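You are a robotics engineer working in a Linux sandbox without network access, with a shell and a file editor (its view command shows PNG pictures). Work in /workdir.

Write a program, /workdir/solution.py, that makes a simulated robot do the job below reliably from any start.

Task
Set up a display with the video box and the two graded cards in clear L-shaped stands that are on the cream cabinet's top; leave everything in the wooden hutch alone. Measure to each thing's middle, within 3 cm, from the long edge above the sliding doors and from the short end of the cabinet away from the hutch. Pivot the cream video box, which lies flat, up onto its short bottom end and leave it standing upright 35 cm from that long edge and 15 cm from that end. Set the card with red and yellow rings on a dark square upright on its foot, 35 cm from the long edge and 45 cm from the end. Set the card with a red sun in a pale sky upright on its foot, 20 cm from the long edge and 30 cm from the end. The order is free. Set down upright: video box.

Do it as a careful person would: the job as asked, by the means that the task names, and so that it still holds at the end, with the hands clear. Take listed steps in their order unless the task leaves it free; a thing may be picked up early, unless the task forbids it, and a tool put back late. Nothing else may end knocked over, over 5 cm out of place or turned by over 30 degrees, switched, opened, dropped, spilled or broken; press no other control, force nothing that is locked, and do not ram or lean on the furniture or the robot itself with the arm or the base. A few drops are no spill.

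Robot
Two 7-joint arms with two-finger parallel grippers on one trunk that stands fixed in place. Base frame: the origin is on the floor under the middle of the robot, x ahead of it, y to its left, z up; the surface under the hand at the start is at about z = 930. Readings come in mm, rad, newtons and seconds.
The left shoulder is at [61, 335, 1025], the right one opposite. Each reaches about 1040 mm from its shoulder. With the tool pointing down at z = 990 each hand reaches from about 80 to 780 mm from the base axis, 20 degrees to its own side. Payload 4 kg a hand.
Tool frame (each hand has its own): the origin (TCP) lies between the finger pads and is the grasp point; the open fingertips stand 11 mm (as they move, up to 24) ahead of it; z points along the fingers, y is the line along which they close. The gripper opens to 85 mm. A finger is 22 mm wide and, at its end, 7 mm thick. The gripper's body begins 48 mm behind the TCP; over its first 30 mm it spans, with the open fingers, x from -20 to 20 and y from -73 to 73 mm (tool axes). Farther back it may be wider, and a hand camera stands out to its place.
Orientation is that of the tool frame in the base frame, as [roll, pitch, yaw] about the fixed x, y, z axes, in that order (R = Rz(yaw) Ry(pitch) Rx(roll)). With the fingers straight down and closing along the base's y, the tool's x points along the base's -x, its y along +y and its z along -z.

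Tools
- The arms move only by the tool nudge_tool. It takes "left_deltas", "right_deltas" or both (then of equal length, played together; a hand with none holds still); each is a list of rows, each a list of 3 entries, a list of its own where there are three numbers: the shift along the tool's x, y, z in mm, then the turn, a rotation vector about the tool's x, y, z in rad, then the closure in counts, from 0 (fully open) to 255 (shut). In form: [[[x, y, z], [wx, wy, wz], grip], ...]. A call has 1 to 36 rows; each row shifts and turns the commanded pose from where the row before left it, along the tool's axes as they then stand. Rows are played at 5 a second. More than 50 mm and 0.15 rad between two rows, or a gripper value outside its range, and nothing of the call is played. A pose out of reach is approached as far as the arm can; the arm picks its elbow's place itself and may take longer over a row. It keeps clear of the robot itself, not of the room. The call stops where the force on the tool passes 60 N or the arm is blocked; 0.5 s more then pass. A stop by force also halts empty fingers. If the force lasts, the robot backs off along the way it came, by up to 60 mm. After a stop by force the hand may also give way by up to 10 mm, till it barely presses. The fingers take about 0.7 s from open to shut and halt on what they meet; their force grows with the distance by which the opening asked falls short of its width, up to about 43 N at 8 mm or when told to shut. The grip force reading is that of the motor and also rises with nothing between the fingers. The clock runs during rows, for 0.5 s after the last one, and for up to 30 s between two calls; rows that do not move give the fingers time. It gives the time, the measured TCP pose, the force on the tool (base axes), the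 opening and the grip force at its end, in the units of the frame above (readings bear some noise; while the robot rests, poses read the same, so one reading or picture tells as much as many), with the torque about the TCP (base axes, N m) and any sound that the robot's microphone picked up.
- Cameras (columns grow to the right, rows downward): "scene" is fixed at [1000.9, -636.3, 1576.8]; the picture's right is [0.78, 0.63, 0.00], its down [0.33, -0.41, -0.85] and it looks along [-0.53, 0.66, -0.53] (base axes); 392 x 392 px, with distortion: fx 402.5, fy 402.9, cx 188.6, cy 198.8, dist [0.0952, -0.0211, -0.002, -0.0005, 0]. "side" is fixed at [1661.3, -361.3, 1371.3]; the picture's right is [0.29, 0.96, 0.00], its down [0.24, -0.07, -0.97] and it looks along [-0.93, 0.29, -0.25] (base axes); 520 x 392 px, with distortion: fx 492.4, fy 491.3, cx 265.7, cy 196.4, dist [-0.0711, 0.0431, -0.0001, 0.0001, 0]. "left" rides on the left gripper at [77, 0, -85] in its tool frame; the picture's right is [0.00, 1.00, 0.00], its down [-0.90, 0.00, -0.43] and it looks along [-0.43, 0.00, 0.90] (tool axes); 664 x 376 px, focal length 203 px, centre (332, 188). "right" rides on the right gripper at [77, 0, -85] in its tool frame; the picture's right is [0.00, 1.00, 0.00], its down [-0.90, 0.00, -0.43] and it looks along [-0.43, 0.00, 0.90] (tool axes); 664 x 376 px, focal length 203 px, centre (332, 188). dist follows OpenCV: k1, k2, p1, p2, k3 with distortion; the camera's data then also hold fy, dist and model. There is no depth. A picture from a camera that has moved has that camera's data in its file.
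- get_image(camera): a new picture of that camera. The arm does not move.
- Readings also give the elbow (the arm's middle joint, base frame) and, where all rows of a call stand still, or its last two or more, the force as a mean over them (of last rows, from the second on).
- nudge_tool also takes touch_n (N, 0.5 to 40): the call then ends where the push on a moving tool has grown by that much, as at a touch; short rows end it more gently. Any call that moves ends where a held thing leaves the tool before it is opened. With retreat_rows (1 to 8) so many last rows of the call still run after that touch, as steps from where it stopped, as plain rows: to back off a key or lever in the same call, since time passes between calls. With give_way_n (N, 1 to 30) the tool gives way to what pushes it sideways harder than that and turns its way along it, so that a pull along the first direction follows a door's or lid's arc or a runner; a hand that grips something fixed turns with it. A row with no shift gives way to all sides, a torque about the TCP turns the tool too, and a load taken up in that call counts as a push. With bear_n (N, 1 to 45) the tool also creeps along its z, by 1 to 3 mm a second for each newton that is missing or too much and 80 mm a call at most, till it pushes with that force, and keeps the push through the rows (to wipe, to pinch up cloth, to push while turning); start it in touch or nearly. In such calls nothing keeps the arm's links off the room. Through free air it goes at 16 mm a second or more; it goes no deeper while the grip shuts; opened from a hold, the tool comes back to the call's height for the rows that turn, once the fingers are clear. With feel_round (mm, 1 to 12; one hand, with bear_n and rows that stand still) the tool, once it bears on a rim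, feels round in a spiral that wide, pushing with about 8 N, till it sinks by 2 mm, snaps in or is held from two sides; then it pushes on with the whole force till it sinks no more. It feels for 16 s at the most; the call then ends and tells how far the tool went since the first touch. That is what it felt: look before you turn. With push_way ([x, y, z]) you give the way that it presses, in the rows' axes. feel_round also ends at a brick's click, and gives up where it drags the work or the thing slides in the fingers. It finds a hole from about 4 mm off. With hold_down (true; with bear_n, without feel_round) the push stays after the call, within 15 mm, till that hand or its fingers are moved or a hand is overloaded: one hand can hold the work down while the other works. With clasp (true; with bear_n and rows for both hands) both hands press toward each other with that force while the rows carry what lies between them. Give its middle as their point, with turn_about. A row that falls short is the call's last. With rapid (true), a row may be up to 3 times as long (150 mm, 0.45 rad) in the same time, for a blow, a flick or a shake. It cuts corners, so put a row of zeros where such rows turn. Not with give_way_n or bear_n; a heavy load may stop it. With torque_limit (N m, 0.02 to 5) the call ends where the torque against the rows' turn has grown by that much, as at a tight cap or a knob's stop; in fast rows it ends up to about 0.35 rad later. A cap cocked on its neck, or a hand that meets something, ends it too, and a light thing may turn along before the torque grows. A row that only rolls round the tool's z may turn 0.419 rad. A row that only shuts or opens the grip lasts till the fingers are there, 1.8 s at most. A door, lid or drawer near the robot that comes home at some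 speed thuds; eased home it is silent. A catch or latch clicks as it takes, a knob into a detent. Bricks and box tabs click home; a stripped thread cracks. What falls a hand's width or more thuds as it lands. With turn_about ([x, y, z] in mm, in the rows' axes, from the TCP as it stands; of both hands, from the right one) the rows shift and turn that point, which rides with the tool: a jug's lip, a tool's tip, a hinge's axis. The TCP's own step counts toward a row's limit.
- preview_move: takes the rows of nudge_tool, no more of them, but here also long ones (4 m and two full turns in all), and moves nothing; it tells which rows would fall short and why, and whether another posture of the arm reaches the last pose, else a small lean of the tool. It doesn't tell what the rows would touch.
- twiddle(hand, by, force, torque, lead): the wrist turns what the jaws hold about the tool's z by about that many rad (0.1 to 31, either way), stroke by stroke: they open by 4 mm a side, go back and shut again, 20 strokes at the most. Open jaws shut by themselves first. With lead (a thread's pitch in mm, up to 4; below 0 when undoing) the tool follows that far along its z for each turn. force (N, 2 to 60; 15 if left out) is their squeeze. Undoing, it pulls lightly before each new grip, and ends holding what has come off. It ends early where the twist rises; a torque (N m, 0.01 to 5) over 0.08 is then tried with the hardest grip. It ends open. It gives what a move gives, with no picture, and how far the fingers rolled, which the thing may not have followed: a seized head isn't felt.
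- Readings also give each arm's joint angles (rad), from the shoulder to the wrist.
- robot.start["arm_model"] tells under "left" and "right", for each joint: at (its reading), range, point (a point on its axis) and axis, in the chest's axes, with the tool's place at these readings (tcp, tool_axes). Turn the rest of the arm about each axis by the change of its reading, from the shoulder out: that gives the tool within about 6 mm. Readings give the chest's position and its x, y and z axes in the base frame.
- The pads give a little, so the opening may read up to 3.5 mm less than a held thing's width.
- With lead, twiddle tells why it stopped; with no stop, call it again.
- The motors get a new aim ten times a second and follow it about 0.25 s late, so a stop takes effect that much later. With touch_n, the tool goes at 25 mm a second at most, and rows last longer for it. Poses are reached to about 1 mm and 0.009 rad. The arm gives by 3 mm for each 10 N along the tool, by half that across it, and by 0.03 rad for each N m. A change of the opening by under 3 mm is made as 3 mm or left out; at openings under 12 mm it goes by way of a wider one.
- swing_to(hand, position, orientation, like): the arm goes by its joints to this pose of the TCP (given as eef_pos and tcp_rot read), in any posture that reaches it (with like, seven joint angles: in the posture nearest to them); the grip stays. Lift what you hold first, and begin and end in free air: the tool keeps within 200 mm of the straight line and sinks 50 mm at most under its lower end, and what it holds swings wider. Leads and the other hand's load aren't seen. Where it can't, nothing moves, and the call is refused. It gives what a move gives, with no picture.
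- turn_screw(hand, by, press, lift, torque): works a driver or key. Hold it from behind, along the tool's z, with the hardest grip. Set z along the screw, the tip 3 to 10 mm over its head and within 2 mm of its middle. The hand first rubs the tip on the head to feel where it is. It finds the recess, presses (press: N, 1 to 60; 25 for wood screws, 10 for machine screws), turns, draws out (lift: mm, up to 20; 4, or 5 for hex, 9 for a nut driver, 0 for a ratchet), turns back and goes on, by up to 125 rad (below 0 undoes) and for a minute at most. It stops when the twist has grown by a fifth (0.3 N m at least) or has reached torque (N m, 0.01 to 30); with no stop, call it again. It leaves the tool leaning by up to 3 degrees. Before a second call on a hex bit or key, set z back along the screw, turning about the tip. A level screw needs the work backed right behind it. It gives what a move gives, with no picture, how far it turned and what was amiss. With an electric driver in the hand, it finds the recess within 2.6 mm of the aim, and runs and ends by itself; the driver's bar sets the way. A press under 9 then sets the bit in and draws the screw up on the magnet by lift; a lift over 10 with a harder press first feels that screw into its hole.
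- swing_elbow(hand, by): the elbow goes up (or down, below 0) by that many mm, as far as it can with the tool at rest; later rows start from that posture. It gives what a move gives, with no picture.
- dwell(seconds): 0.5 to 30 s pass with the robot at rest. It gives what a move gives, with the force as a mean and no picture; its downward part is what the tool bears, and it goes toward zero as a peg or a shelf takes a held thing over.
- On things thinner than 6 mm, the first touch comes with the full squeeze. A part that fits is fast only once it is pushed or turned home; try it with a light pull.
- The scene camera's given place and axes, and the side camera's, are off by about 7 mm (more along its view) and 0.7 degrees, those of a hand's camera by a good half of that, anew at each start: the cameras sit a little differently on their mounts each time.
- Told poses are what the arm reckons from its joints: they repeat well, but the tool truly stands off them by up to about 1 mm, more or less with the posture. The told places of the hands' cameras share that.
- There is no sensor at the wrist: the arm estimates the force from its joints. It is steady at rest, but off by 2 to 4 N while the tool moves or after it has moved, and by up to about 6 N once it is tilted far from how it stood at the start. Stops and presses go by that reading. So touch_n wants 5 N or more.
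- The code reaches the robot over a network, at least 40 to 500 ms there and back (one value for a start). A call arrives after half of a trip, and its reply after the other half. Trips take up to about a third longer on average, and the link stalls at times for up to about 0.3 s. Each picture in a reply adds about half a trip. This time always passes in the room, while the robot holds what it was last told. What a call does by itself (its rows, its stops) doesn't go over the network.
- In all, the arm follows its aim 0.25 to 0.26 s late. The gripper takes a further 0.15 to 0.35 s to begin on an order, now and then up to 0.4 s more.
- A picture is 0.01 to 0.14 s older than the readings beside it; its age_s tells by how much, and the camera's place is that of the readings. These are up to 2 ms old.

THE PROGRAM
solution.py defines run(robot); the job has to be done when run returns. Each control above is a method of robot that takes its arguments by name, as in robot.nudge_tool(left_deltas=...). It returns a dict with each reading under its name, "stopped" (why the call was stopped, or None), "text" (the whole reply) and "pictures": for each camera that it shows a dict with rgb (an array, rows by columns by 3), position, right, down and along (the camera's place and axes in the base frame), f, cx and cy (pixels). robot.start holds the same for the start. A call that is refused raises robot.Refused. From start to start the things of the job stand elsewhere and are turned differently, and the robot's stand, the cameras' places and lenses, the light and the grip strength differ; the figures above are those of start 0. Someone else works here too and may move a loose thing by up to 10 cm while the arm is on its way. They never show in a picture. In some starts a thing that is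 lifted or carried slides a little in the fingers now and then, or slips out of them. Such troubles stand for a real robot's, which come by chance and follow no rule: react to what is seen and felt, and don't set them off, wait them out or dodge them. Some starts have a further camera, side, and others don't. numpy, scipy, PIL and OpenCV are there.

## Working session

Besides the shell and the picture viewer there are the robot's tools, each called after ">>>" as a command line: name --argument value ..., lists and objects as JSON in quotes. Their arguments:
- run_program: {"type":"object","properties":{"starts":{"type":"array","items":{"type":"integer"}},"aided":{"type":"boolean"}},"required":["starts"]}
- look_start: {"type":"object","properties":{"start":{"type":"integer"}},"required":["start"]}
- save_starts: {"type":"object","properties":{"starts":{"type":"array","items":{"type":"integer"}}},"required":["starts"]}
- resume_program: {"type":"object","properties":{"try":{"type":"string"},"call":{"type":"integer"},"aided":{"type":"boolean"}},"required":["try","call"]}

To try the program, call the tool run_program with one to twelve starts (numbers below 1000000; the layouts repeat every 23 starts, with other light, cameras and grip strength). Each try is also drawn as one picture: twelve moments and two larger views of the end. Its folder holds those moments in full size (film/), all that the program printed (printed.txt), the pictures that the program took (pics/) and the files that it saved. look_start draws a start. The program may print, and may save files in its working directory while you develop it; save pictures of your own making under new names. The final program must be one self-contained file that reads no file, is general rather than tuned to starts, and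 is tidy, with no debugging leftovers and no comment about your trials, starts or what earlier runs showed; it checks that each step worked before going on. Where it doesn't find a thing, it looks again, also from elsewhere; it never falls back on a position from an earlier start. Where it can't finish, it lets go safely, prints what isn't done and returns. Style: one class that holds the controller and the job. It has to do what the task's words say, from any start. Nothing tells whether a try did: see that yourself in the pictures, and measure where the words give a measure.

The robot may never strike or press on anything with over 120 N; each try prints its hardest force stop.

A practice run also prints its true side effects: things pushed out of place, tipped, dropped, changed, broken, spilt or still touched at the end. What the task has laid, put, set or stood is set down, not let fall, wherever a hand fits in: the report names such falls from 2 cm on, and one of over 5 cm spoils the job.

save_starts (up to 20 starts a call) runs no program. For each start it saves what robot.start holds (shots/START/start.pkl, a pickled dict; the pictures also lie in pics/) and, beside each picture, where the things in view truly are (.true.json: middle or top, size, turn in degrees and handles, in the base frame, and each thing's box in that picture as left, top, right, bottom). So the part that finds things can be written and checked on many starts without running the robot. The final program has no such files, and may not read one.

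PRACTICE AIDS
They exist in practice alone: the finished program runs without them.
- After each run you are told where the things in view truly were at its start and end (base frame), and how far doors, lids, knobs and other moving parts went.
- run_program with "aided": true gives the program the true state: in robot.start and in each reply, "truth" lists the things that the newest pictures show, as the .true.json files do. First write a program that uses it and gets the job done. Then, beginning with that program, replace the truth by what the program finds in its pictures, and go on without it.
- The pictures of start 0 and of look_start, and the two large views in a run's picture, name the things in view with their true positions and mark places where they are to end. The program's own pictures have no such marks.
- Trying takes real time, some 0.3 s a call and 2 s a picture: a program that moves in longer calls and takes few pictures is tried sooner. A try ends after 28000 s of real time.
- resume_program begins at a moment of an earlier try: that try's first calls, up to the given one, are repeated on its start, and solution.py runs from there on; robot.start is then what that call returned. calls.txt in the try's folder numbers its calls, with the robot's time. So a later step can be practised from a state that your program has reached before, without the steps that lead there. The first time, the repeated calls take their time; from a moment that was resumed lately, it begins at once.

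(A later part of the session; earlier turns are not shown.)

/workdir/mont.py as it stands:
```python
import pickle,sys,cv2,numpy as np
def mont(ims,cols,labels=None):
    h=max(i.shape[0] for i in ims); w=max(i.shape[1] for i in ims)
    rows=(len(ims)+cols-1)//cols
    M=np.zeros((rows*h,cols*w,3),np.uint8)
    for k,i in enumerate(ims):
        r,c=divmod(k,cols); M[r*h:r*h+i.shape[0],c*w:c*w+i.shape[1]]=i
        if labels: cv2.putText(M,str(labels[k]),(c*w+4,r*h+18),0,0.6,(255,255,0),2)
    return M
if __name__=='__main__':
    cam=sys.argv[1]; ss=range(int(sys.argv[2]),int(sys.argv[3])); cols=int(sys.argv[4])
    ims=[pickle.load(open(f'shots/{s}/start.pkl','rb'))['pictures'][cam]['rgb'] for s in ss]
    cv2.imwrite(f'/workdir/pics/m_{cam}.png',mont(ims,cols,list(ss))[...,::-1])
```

```bash
cd /workdir; ls -R runs | head -50; head -80 runs/003_start0/printed.txt; cat runs/003_start0/calls.txt
```

```text
runs:
003_start0

runs/003_start0:
calls.txt
film
film.png
log.pkl
pics
printed.txt
solution.py

runs/003_start0/film:
00_0s.png
01_0s.png
02_8s.png
03_8s.png
04_8s.png
05_8s.png
06_17s.png
07_17s.png
08_17s.png
09_17s.png
10_17s.png
11_17s.png

runs/003_start0/pics:
000_left.json
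000_left.png
000_right.json
000_right.png
000_scene.json
000_scene.png
000_side.json
000_side.png
002_right.json
002_right.png
005_right.json
005_right.png
008_right.json
008_right.png
010_right.json
010_right.png
013_right.json
013_right.png
['Refused', 'start']
== nudge [] None
clock: 1.3
left_eef_pos: [440.6, 130.1, 1131.2]
left_tcp_rot: [3.141, 0.0, 3.14]
left_contact_force: [0.3, -0.1, 0.3]
left_torque: [0.05, 0.04, -0.01]
left_grip_width: 85.3
left_finger_force: 0.0
left_joint angles: [0.127, 0.323, -0.529, 1.243, 0.162, 1.618, 2.515]
left_elbow: [190.0, 320.1, 1425.1]
right_eef_pos: [335.4, -170.2, 1225.9]
right_tcp_rot: [3.141, 0.0, 3.142]
right_contact_force: [0.4, 1.3, 0.1]
right_torque: [-0.25, 0.07, -0.02]
right_grip_width: 85.3
right_finger_force: 0.2
right_joint angles: [0.513, 0.042, -0.01, 1.237, 0.0, 1.864, 2.62]
right_elbow: [77.9, -325.9, 1445.1]
right joints allow a turn about the tool's z of: [5.585, -0.349]
chest position: [0.1, -0.0, 1024.9]
chest axes: [[1.0, 0.0, 0.0], [0.0, 1.0, 0.0], [0.0, 0.0, 1.0]]
dict_keys(['stopped', 'text', 'clock', 'left_eef_pos', 'left_tcp_rot', 'left_contact_force', 'left_torque', 'left_grip_width', 'left_finger_force', 'left_joint angles', 'left_elbow', 'right_eef_pos', 'right_tcp_rot', 'right_contact_force', 'right_torque', 'right_grip_width', 'right_finger_force', 'right_joint angles', 'right_elbow', "right joints allow a turn about the tool's z of", 'chest position', 'chest axes', 'truth', 'pictures'])
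== img ['right'] None
taken
dict_keys(['stopped', 'text', 'taken', 'truth', 'pictures'])
== prev [] None
right hand would fall short: row 2 (row 2: joint 6 at its end (1 is at the shoulder); short by 511.0 mm and 0.0 rad; no clear posture reaches the last pose from here)
{'stopped': None, 'text': 'right hand would fall short: row 2 (row 2: joint 6 at its end (1 is at the shoulder); short by 511.0 mm and 0.0 rad; no clear posture reaches the last pose from here)', 'right hand would fall short': 'row 2 (row 2: joint 6 at its end (1 is at the shoulder); short by 511.0 mm and 0.0 rad; no clear posture reaches the last pose from here)', 'truth': [{'name': 'video box', 'centre': [360.0, -170.0, 943.0], 'size': [105.0, 26.0, 190.0], 'yaw': -90.0, 'tilt': 90, 'foot_top_z': [930.0, 956.0]}, {'name': 'cream cabinet top', 'top': [575.0, -70.0, 930.0], 'size': [500.0, 500.0], 'yaw': -90.0}, {'name': 'graded trading card', 'centre': [339.0, 73.0, 999.0], 'size': [80.0, 70.0, 137.0], 'yaw': 85.0, 'tilt': 0, 'foot_top_z': [930.0, 1067.0]}, {'name': 'graded trading card', 'centre': [739.0, -44.0, 999.0], 'size': [80.0, 70.0, 137.0], 'yaw': 163.0, 'tilt': 0, 'foot_top_z': [930.0, 1067.0]}, {'name': 'paperback book', 'centre': [438.0, 423.0, 1064.0], 'size': [110.0, 22.0, 178.0], 'yaw': 0.0, 'tilt': 0, 'foot_top_z': [975.0, 1153.0]}, {'name': 'paperback book', 'centre': [443.0, 446.0, 1064.0], 'size': [110.0, 22.0, 178.0], 'yaw': 0.0, 'tilt': 0, 'foot_top_z': [975.0, 1153.0]}, {'name': 'paperback book', 'centre': [442.0, 469.0, 1064.0], 'size': [110.0, 22.0, 178.0], 'yaw': 0.0, 'tilt': 0, 'foot_top_z': [975.0, 1153.0]}, {'name': 'paperback book', 'centre': [436.0, 493.0, 1064.0], 'size': [110.0, 22.0, 178.0], 'yaw': 0.0, 'tilt': 0, 'foot_top_z': [975.0, 1153.0]}, {'name': 'paperback book',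 'centre': [439.0, 518.0, 1064.0], 'size': [110.0, 22.0, 178.0], 'yaw': 0.0, 'tilt': 0, 'foot_top_z': [975.0, 1153.0]}, {'name': 'compact disc case', 'centre': [460.0, 500.0, 1280.0], 'size': [142.0, 10.0, 125.0], 'yaw': -91.0, 'tilt': 90, 'foot_top_z': [1275.0, 1285.0]}, {'name': 'compact disc case', 'centre': [460.0, 500.0, 1291.0], 'size': [142.0, 10.0, 125.0], 'yaw': -87.0, 'tilt': 90, 'foot_top_z': [1285.0, 1296.0]}, {'name': 'compact disc case', 'centre': [460.0, 500.0, 1301.0], 'size': [142.0, 10.0, 125.0], 'yaw': -92.0, 'tilt': 90, 'foot_top_z': [1296.0, 1306.0]}, {'name': 'compact disc case', 'centre': [460.0, 500.0, 1311.0], 'size': [142.0, 10.0, 125.0], 'yaw': -93.0, 'tilt': 90, 'foot_top_z': [1306.0, 1317.0]}, {'name': 'paperback book', 'centre': [437.0, 541.0, 1064.0], 'size': [110.0, 22.0, 178.0], 'yaw': 0.0, 'tilt': 0, 'foot_top_z': [975.0, 1153.0]}, {'name': 'paperback book', 'centre': [440.0, 566.0, 1064.0], 'size': [110.0, 22.0, 178.0], 'yaw': 0.0, 'tilt': 0, 'foot_top_z': [975.0, 1153.0]}, {'name': 'trinket box', 'centre': [800.0, 313.0, 960.0], 'size': [45.0, 60.0, 61.0], 'yaw': 0.0, 'tilt': 0, 'foot_top_z': [930.0, 991.0]}]}
== swing [] None
clock: 4.3
left_eef_pos: [440.6, 130.1, 1131.3]
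left_tcp_rot: [3.141, 0.002, 3.14]
left_contact_force: [0.2, 0.0, 0.2]
left_torque: [0.0, 0.0, -0.01]
left_grip_width: 85.3
left_finger_force: 0.0
left_joint angles: [0.127, 0.323, -0.529, 1.243, 0.162, 1.618, 2.515]
left_elbow: [190.0, 320.1, 1425.1]
right_eef_pos: [559.3, -150.3, 1199.3]
right_tcp_rot: [3.141, -0.002, 3.142]
right_contact_force: [0.2, 1.7, 0.1]
right_torque: [-0.16, 0.11, -0.09]
right_grip_width: 85.3
right_finger_force: 0.1
right_joint angles: [0.347, 0.648, 0.017, 0.433, -0.012, 2.063, 2.803]
right_elbow: [300.0, -248.9, 1360.0]
chest position: [0.1, -0.0, 1024.9]
chest axes: [[1.0, 0.0, 0.0], [0.0, 1.0, 0.0], [0.0, 0.0, 1.0]]
== img ['right'] None
taken
== swing [] None
clock: 8.1
left_eef_pos: [440.6, 130.1, 1131.2]
left_tcp_rot: [3.141, 0.0, 3.14]
left_contact_force: [1.1, -0.4, 0.0]
left_torque: [0.09, 0.13, 0.0]
left_grip_width: 85.3
left_finger_force: 0.1
left_joint angles: [0.127, 0.323, -0.529, 1.243, 0.162, 1.618, 2.515]
left_elbow: [190.0, 320.1, 1425.1]
right_eef_pos: [680.1, -149.9, 1129.9]
right_tcp_rot: [2.642, 0.377, 2.941]
right_contact_force: [-0.9, 1.2, -0.8]
right_torque: [0.12, -0.43, -0.35]
right_grip_width: 85.3
right_finger_force: 0.2
right_joint angles: [-0.387, 0.614, -0.986, 1.169, 0.309, 1.009, 2.602]
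right_elbow: [277.9, -428.0, 1372.0]
chest position: [0.1, -0.0, 1024.9]
chest axes: [[1.0, 0.0, 0.0], [0.0, 1.0, 0.0], [0.0, 0.0, 1.0]]
== img ['right'] None
taken
== swing [] None
clock: 11.7
left_eef_pos: [440.6, 130.0, 1131.3]
left_tcp_rot: [3.141, 0.002, 3.14]
left_contact_force: [1.1, -0.5, 0.3]
left_torque: [-0.01, 0.09, 0.02]
left_grip_width: 85.3
1 1.3 s nudge_tool
2 1.3 s get_image
3 1.4 s preview_move
4 4.3 s swing_to
5 4.3 s get_image
6 8.1 s swing_to
7 8.1 s get_image
8 11.7 s swing_to
9 11.8 s get_image
10 17.4 s swing_to
11 17.4 s get_image
```

```bash
cd /workdir; python3 -c "
from mont import *
ims=[cv2.resize(cv2.imread(f'runs/003_start0/pics/{k}_right.png'),None,fx=1.5,fy=1.5,interpolation=cv2.INTER_CUBIC) for k in ['005','008','010','013']]
cv2.imwrite('pics/a.png',mont(ims,2))"
```

```text
(no output)
```

View /workdir/pics/a.png

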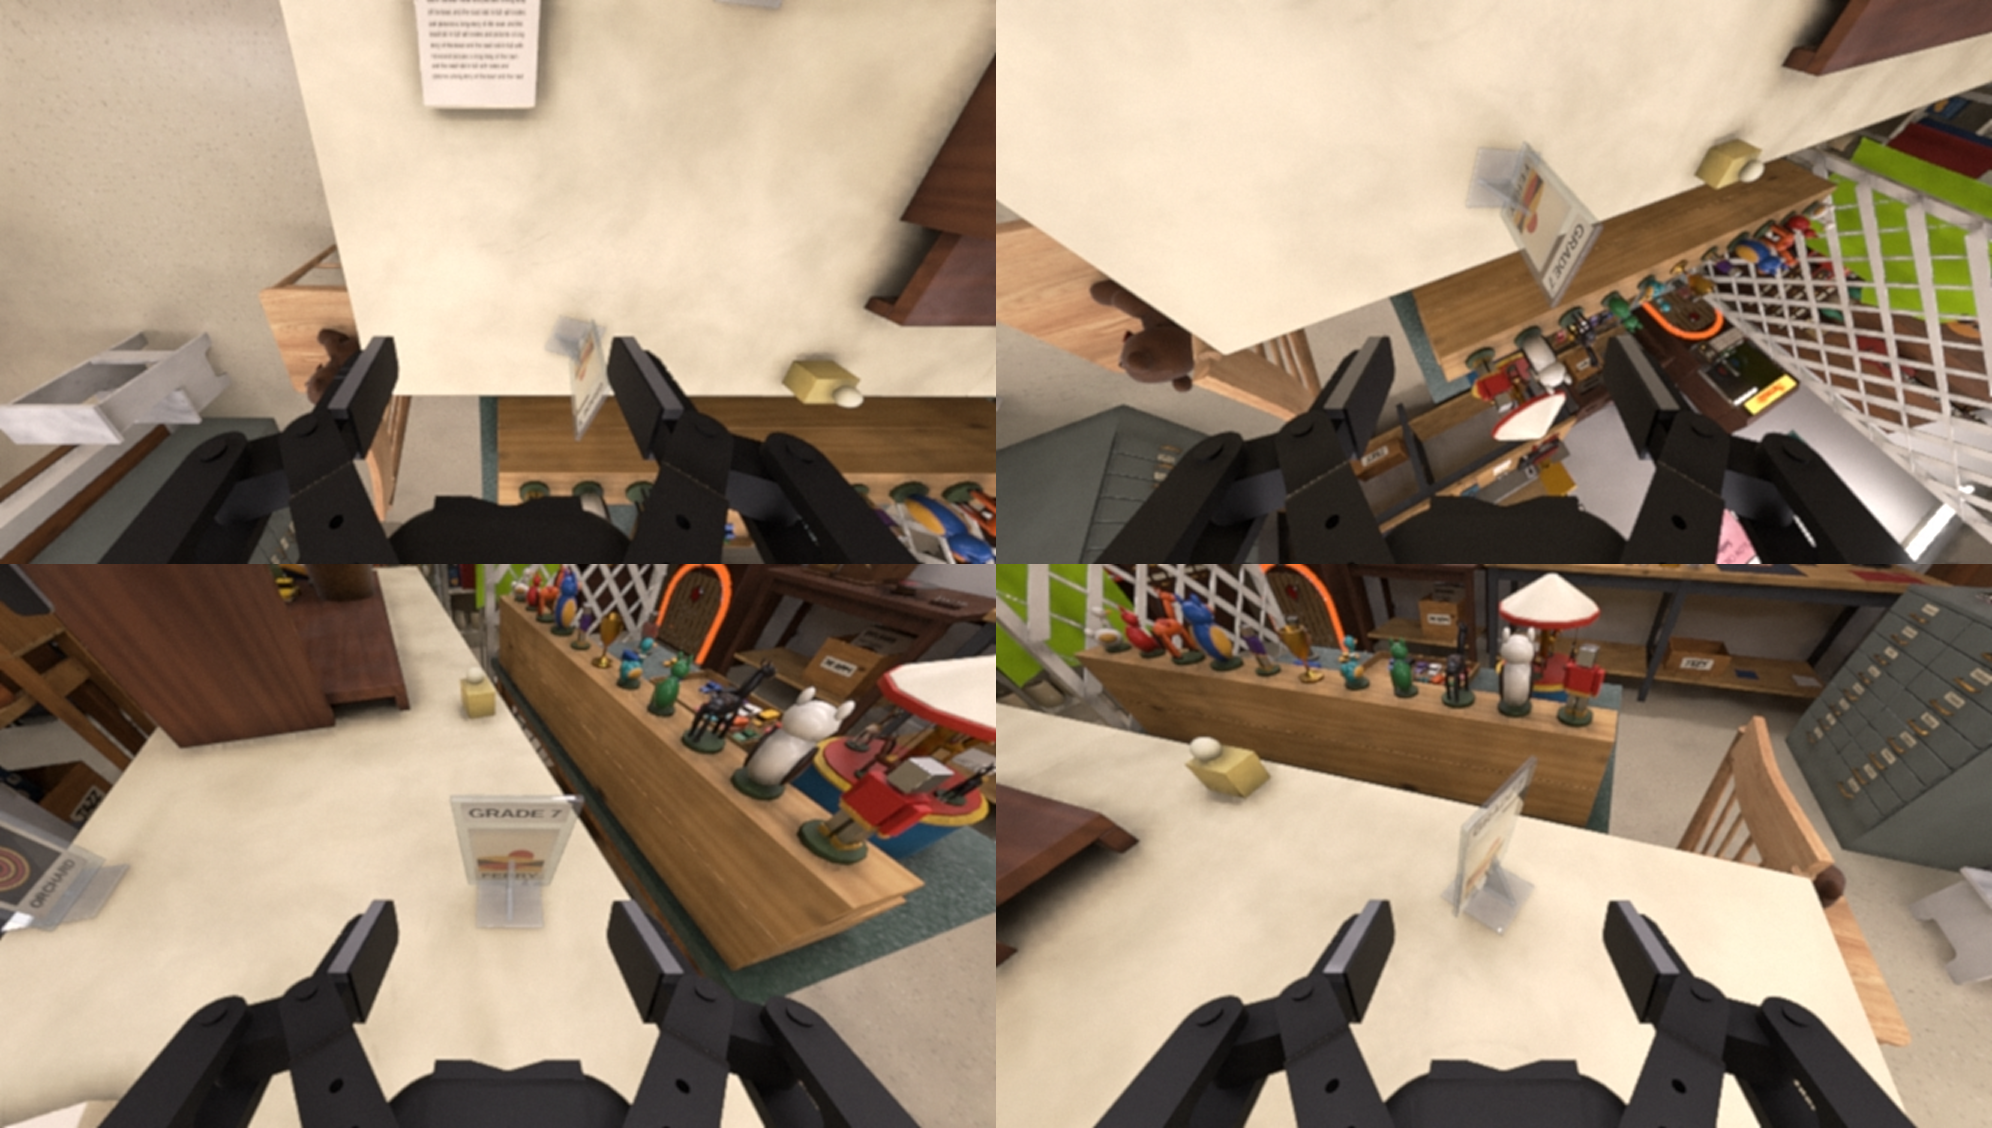

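View /workdir/runs/003_start0/film.png

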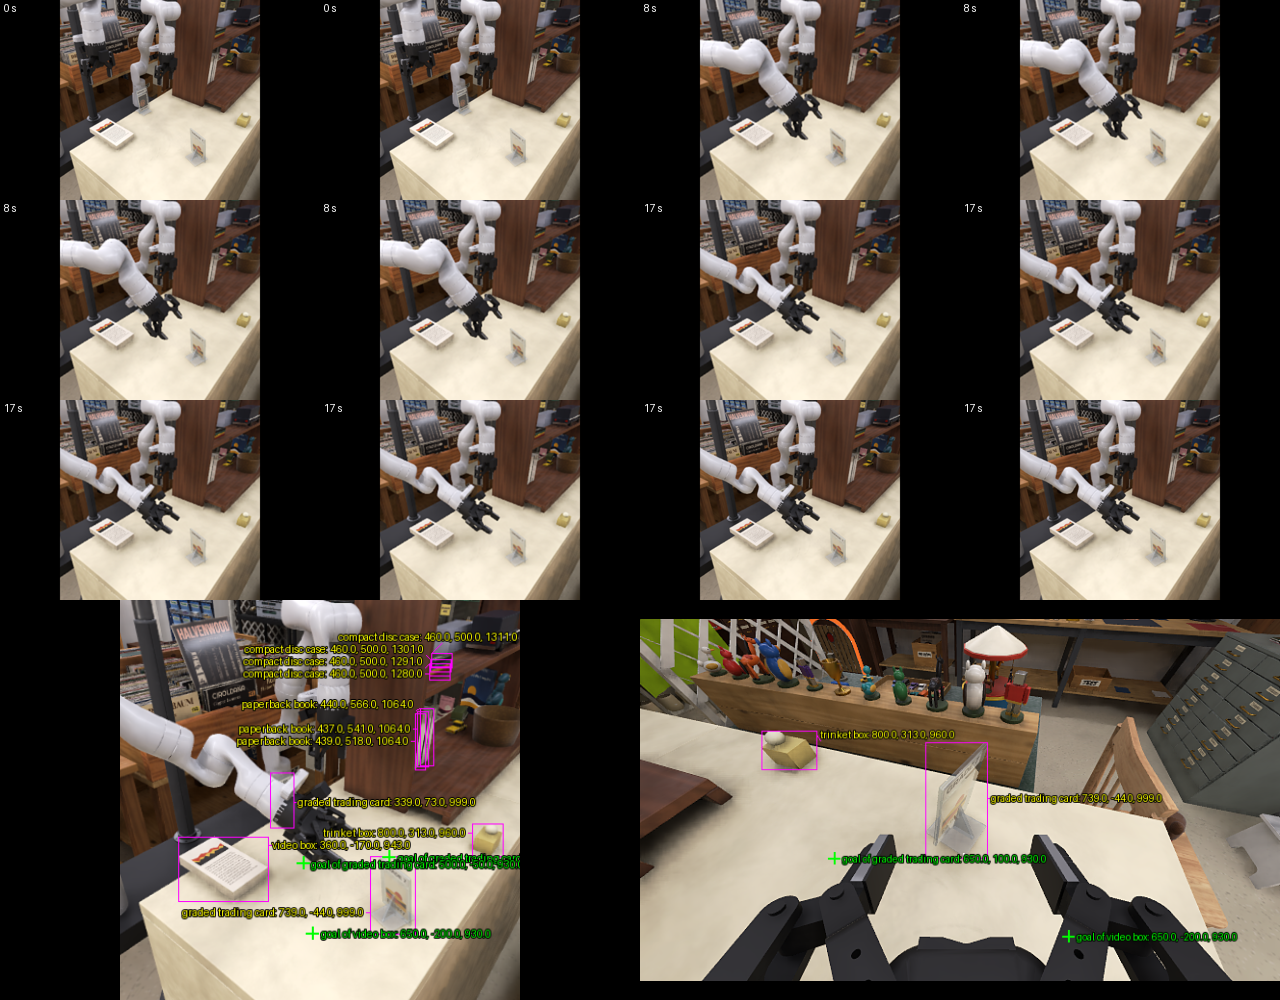

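```bash
cd /workdir; cat > lib.py <<'E'
import numpy as np, cv2, pickle, json
from mont import mont
def project(p,P):
    P=np.asarray(P,float); d=P-p['position']
    z=d@p['along']; x=d@p['right']/z; y=d@p['down']/z
    if 'dist' in p:
        k1,k2,p1,p2,k3=p['dist']; r2=x*x+y*y; f=1+k1*r2+k2*r2*r2+k3*r2**3
        x,y=x*f+2*p1*x*y+p2*(r2+2*x*x),y*f+p1*(r2+2*y*y)+2*p2*x*y
    return np.stack([p['cx']+p['f']*x,p['cy']+p.get('fy',p['f'])*y],-1)
def ray(p,uv):
    uv=np.asarray(uv,float); x=(uv[...,0]-p['cx'])/p['f']; y=(uv[...,1]-p['cy'])/p.get('fy',p['f'])
    if 'dist' in p:
        K=np.array([[p['f'],0,p['cx']],[0,p['fy'],p['cy']],[0,0,1]])
        q=cv2.undistortPoints(uv.reshape(-1,1,2),K,p['dist']).reshape(uv.shape); x,y=q[...,0],q[...,1]
    return x[...,None]*p['right']+y[...,None]*p['down']+p['along']
def onz(p,uv,z):
    d=ray(p,uv); return p['position']+d*((z-p['position'][2])/d[...,2])[...,None]
def rect(p,o,a,b,ra,rb,s=1.0):
    A,B=np.meshgrid(np.arange(ra[0],ra[1],1/s),np.arange(rb[0],rb[1],1/s))
    P=np.asarray(o,float)+A[...,None]*np.asarray(a,float)+B[...,None]*np.asarray(b,float)
    uv=project(p,P).astype(np.float32)-0.5
    uv[((P-p['position'])@p['along'])<1]=-9
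    return cv2.remap(p['rgb'],uv[...,0],uv[...,1],cv2.INTER_CUBIC)
def start(s): return pickle.load(open(f'/workdir/shots/{s}/start.pkl','rb'))
def truth(s):
    seen={}
    for c in ['scene','side','left','right']:
        try: t=json.load(open(f'/workdir/shots/{s}/pics/000_{c}.true.json'))
        except FileNotFoundError: continue
        for th in t['things']: seen[(th['name'],tuple(th.get('centre',th.get('top'))))]=th
    return list(seen.values())
def save(name,im): cv2.imwrite(f'/workdir/pics/{name}.png',np.ascontiguousarray(im[...,::-1]))
E
cat > solution.py <<'E'
import numpy as np, pickle
from scipy.spatial.transform import Rotation as Rot
def run(robot):
    log=[]
    def R(z,x):
        z=np.array(z,float);z/=np.linalg.norm(z);x=np.array(x,float);x-=z*(x@z);x/=np.linalg.norm(x)
        return np.c_[x,np.cross(z,x),z]
    cards=[t for t in robot.start['truth'] if 'card' in t['name']]
    for hand,c in (('left',cards[0]),('right',cards[1])):
        C=np.array(c['centre']); ps=np.radians(c['yaw'])
        n=0
        hp=robot.start[hand+'_eef_pos']; ho=robot.start[hand+'_tcp_rot']
        for az in np.radians([0,45,90,135,180,225,270,315])+ps:
            d=np.array([np.cos(az),np.sin(az),0])
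            if hand=='left' and abs(d[1])>0.8: continue
            for sign in (1,):
                # tool down, camera on the far side looking back in
                M=R([0,0,-1],d); p=C+d*55; p[2]=1100
                try:
                    r=robot.swing_to(hand=hand,position=p.tolist(),orientation=Rot.from_matrix(M).as_euler('xyz').tolist())
                    im=robot.get_image(camera=hand); log.append((hand,c,im['pictures'][hand],r))
                except robot.Refused as e: print('refused',e)
        robot.swing_to(hand=hand,position=hp,orientation=ho,like=robot.start[hand+'_joint angles'])
    pickle.dump(log,open('log.pkl','wb'))
E
```

```text
(no output)
```

>>> run_program --starts '[19]' --aided true

```text
start 19: the program ran to its end; ended at 85 s after 22 calls; force stops 0; side effects: none; picture: runs/004_start19/film.png
truly, at the start (base frame, mm): video box middle [360.0, -120.0, 943.0], turned -90.0 degrees; cream cabinet top top [575.0, -20.0, 930.0], turned -90.0 degrees; graded trading card middle [535.0, 110.0, 999.0], turned -10.0 degrees; graded trading card middle [598.0, -25.0, 999.0], turned -72.0 degrees; paperback book middle [438.0, 473.0, 1064.0], turned 0.0 degrees; paperback book middle [443.0, 496.0, 1064.0], turned 0.0 degrees; paperback book middle [442.0, 519.0, 1064.0], turned 0.0 degrees; paperback book middle [436.0, 543.0, 1064.0], turned 0.0 degrees; compact disc case middle [460.0, 550.0, 1280.0], turned -91.0 degrees; compact disc case middle [460.0, 550.0, 1311.0], turned -93.0 degrees; paperback book middle [439.0, 568.0, 1064.0], turned 0.0 degrees
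truly, at the end (base frame, mm): video box middle [360.0, -120.0, 943.0], turned -90.0 degrees; cream cabinet top top [575.0, -20.0, 930.0], turned -90.0 degrees; graded trading card middle [526.0, 89.0, 999.0], turned -21.0 degrees; graded trading card middle [598.0, -25.0, 999.0], turned -72.0 degrees; paperback book middle [438.0, 473.0, 1064.0], turned 0.0 degrees; paperback book middle [443.0, 496.0, 1064.0], turned 0.0 degrees; paperback book middle [442.0, 519.0, 1064.0], turned 0.0 degrees; paperback book middle [436.0, 543.0, 1064.0], turned 0.0 degrees; compact disc case middle [460.0, 550.0, 1280.0], turned -91.0 degrees; compact disc case middle [460.0, 550.0, 1311.0], turned -93.0 degrees
refused it found no way there; nothing moved
refused it found no way there; nothing moved
refused it found no way there; nothing moved
refused it found no way there; nothing moved
```

```bash
cd /workdir; python3 -c "
from lib import *
L=pickle.load(open('runs/004_start19/log.pkl','rb'))
save('a',mont([l[2]['rgb'] for l in L],3,[(l[0],[ (t['centre'],t['yaw']) for t in l[3]['truth'] if 'card' in t['name']][0]) for l in L]))
for l in L: print(l[0],l[3][l[0]+'_eef_pos'],l[3][l[0]+'_joint angles'],[ (t['centre'],t['yaw']) for t in l[3]['truth'] if 'card' in t['name']])
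"
```

```text
left [589.4, 100.5, 1099.7] [0.44, 0.689, 0.091, 0.689, -0.056, 1.763, -0.202] [([535.0, 110.0, 999.0], -10.0), ([598.0, -25.0, 999.0], -72.0)]
left [579.8, 141.2, 1099.5] [0.431, 0.609, 0.201, 0.841, -0.117, 1.7, -0.89] [([535.0, 110.0, 999.0], -10.0), ([598.0, -25.0, 999.0], -72.0)]
left [481.1, 119.8, 1099.7] [-0.117, 0.593, -1.129, 1.182, 0.527, 1.663, 2.429] [([526.0, 89.0, 999.0], -21.0), ([598.0, -25.0, 999.0], -72.0)]
left [490.1, 78.5, 1100.6] [0.278, 0.49, -0.459, 1.087, 0.209, 1.604, 1.854] [([526.0, 89.0, 999.0], -21.0), ([598.0, -25.0, 999.0], -72.0)]
right [614.5, -77.1, 1100.0] [0.457, 0.833, 0.148, 0.407, -0.113, 1.904, -1.649] [([526.0, 89.0, 999.0], -21.0), ([598.0, -25.0, 999.0], -72.0)]
right [549.4, -0.3, 1100.0] [0.552, 0.749, -0.14, 0.585, 0.098, 1.812, 2.04] [([526.0, 89.0, 999.0], -21.0), ([598.0, -25.0, 999.0], -72.0)]
right [545.6, -42.1, 1100.0] [0.281, 0.733, -0.74, 0.745, 0.478, 1.784, 2.691] [([526.0, 89.0, 999.0], -21.0), ([598.0, -25.0, 999.0], -72.0)]
right [572.4, -73.8, 1100.2] [0.586, 0.682, 0.351, 0.717, -0.223, 1.77, -2.393] [([526.0, 89.0, 999.0], -21.0), ([598.0, -25.0, 999.0], -72.0)]
```

View /workdir/pics/a.png

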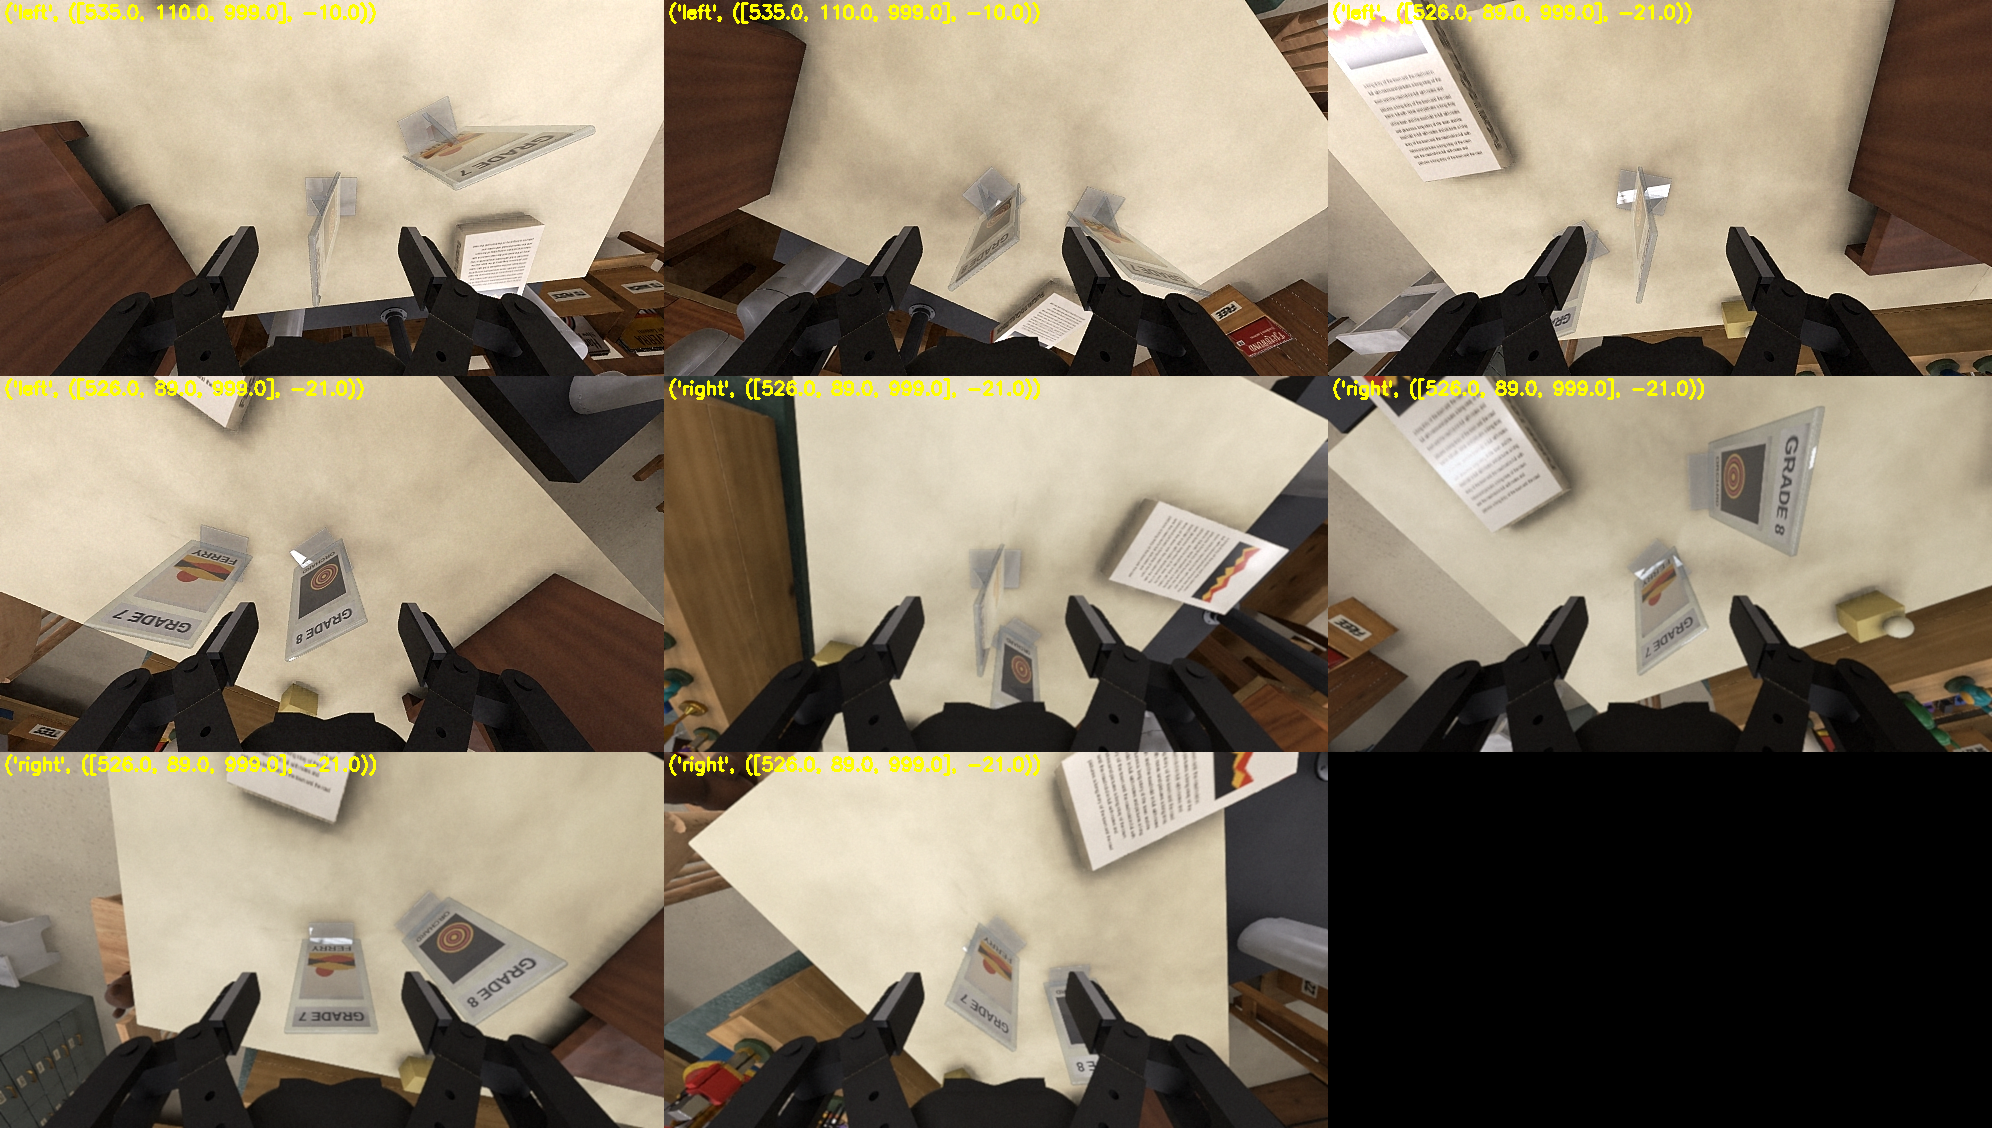

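```bash
cd /workdir; cat > geo1.py <<'E'
from lib import *
L=pickle.load(open('runs/004_start19/log.pkl','rb'))
lean=np.radians(8); y0=-9
ims=[]
for k,ci in [(3,0),(3,1),(5,0),(6,0),(6,1),(5,1),(7,1),(0,1)]:
    l=L[k]; c=[t for t in l[3]['truth'] if 'card' in t['name']][ci]
    ps=np.radians(c['yaw']); ex=np.array([np.cos(ps),np.sin(ps),0]); ey=np.array([-np.sin(ps),np.cos(ps),0])
    up=np.array([0,0,np.cos(lean)])+ey*np.sin(lean)
    o=np.array([*c['centre'][:2],933])+ey*y0
    s=1 if (l[2]['position']-o)@ey<0 else -1
    im=rect(l[2],o,s*ex,-up,(-55,55),(-150,15),3).copy()
    for a in range(-50,51,10): cv2.line(im,(int((a+55)*3),0),(int((a+55)*3),10 if a else 20),(0,0,255))
    for b in range(0,150,10): cv2.line(im,(0,int((150-b)*3)),(12,int((150-b)*3)),(0,0,255)); cv2.putText(im,str(b),(13,int((150-b)*3)+4),0,.35,(0,0,255))
    ims.append(im)
save('a',mont(ims,4))
ims=[]
for k,ci in [(0,0),(4,1),(2,0),(0,1)]:
    l=L[k]; c=[t for t in l[3]['truth'] if 'card' in t['name']][ci]
    ps=np.radians(c['yaw']); ex=np.array([np.cos(ps),np.sin(ps),0]); ey=np.array([-np.sin(ps),np.cos(ps),0])
    for z in (933,1066):
        im=rect(l[2],np.array([*c['centre'][:2],z]),ex,-ey,(-60,60),(-60,60),3).copy()
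        for a in range(-50,51,10):
          for b in range(-50,51,10): cv2.circle(im,((a+60)*3,(b+60)*3),1,(255,0,0) if a==0 or b==0 else (0,0,255),-1)
        ims.append(im)
save('b',mont(ims,4))
E
python3 geo1.py
```

```text
(no output)
```

View /workdir/pics/a.png

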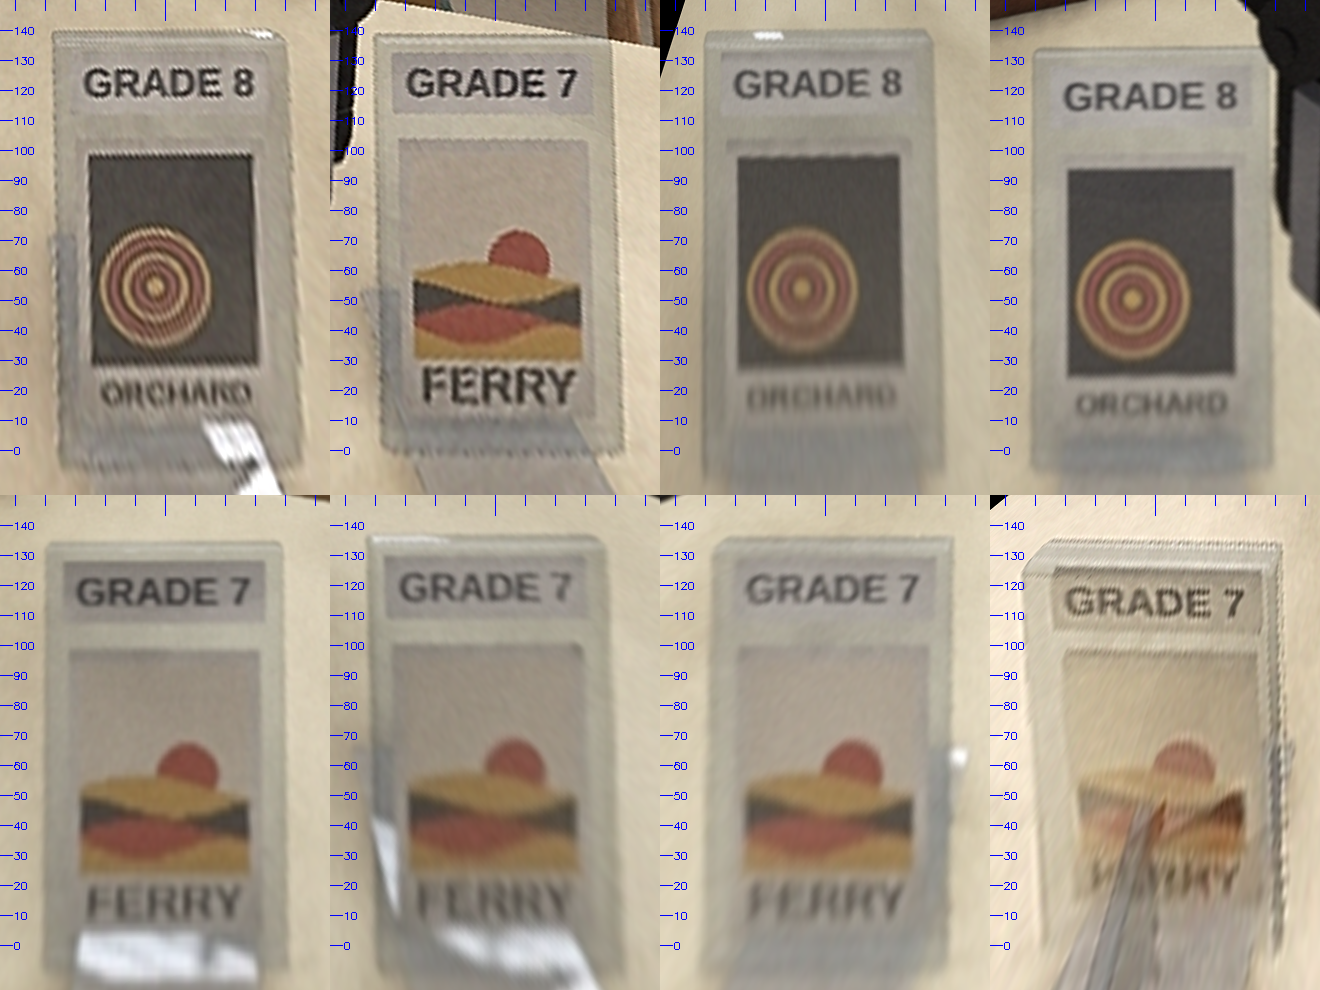

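View /workdir/pics/b.png

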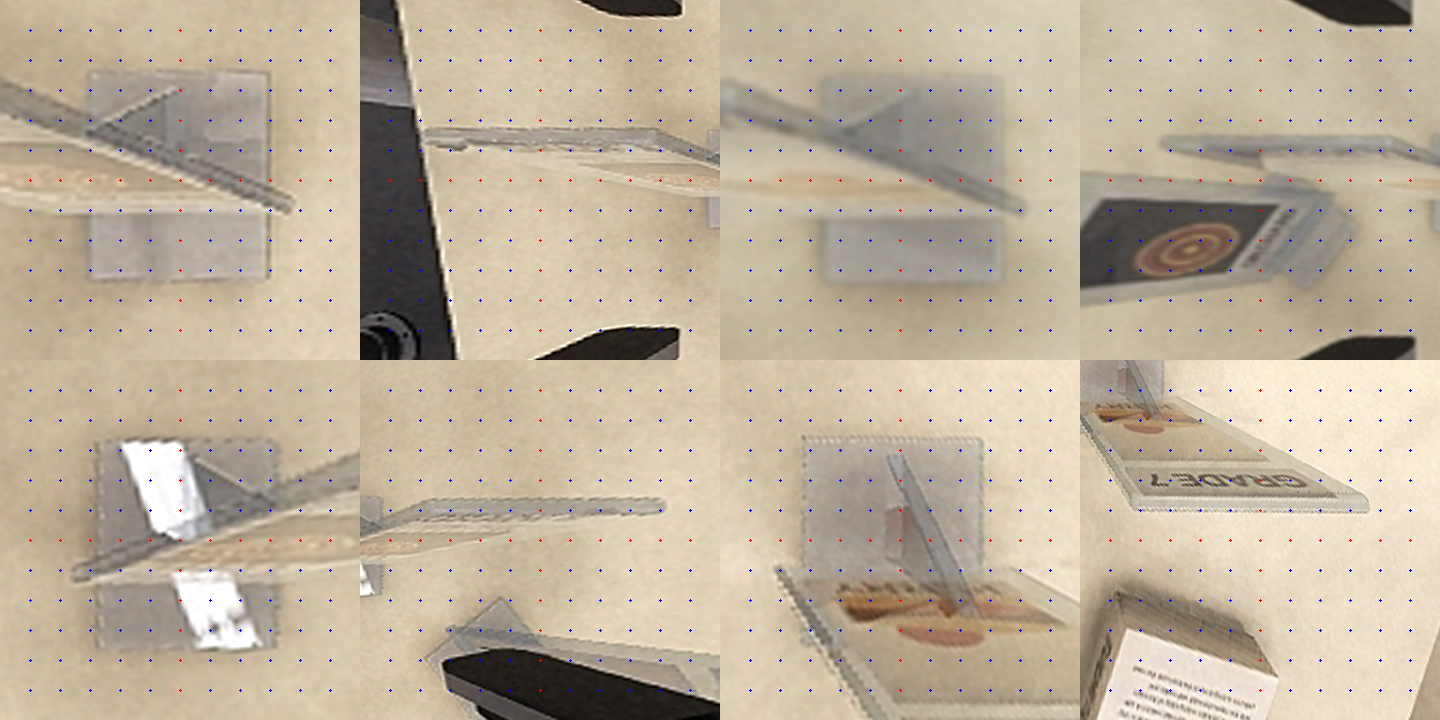

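```bash
cd /workdir; cat > geo2.py <<'E'
from lib import *
L=pickle.load(open('runs/004_start19/log.pkl','rb'))
ims=[]
def top(p,z=930):
    im=rect(p,[0,0,z],[0,-1,0],[-1,0,0],(-600,450),(-1000,-200),0.6).copy()
    for x in range(200,1001,50):
        for y in range(-450,601,50): cv2.circle(im,(int((600-y)*.6),int((1000-x)*.6)),1 if (x%100 or y%100) else 2,(255,0,0) if y==0 or x==500 else (0,0,255),-1)
    return im
for k in (0,1,2,3): ims.append(top(L[k][2]))
for s in (19,):
    for c in ('right','left','scene','side'): ims.append(top(start(s)['pictures'][c]))
L=pickle.load(open('runs/003_start0/log.pkl','rb'))
ims.append(top([l for l in L if l[0]=='img'][1][1]['pictures']['right']))
save('a',mont(ims,3))
E
python3 geo2.py
```

```text
(no output)
```

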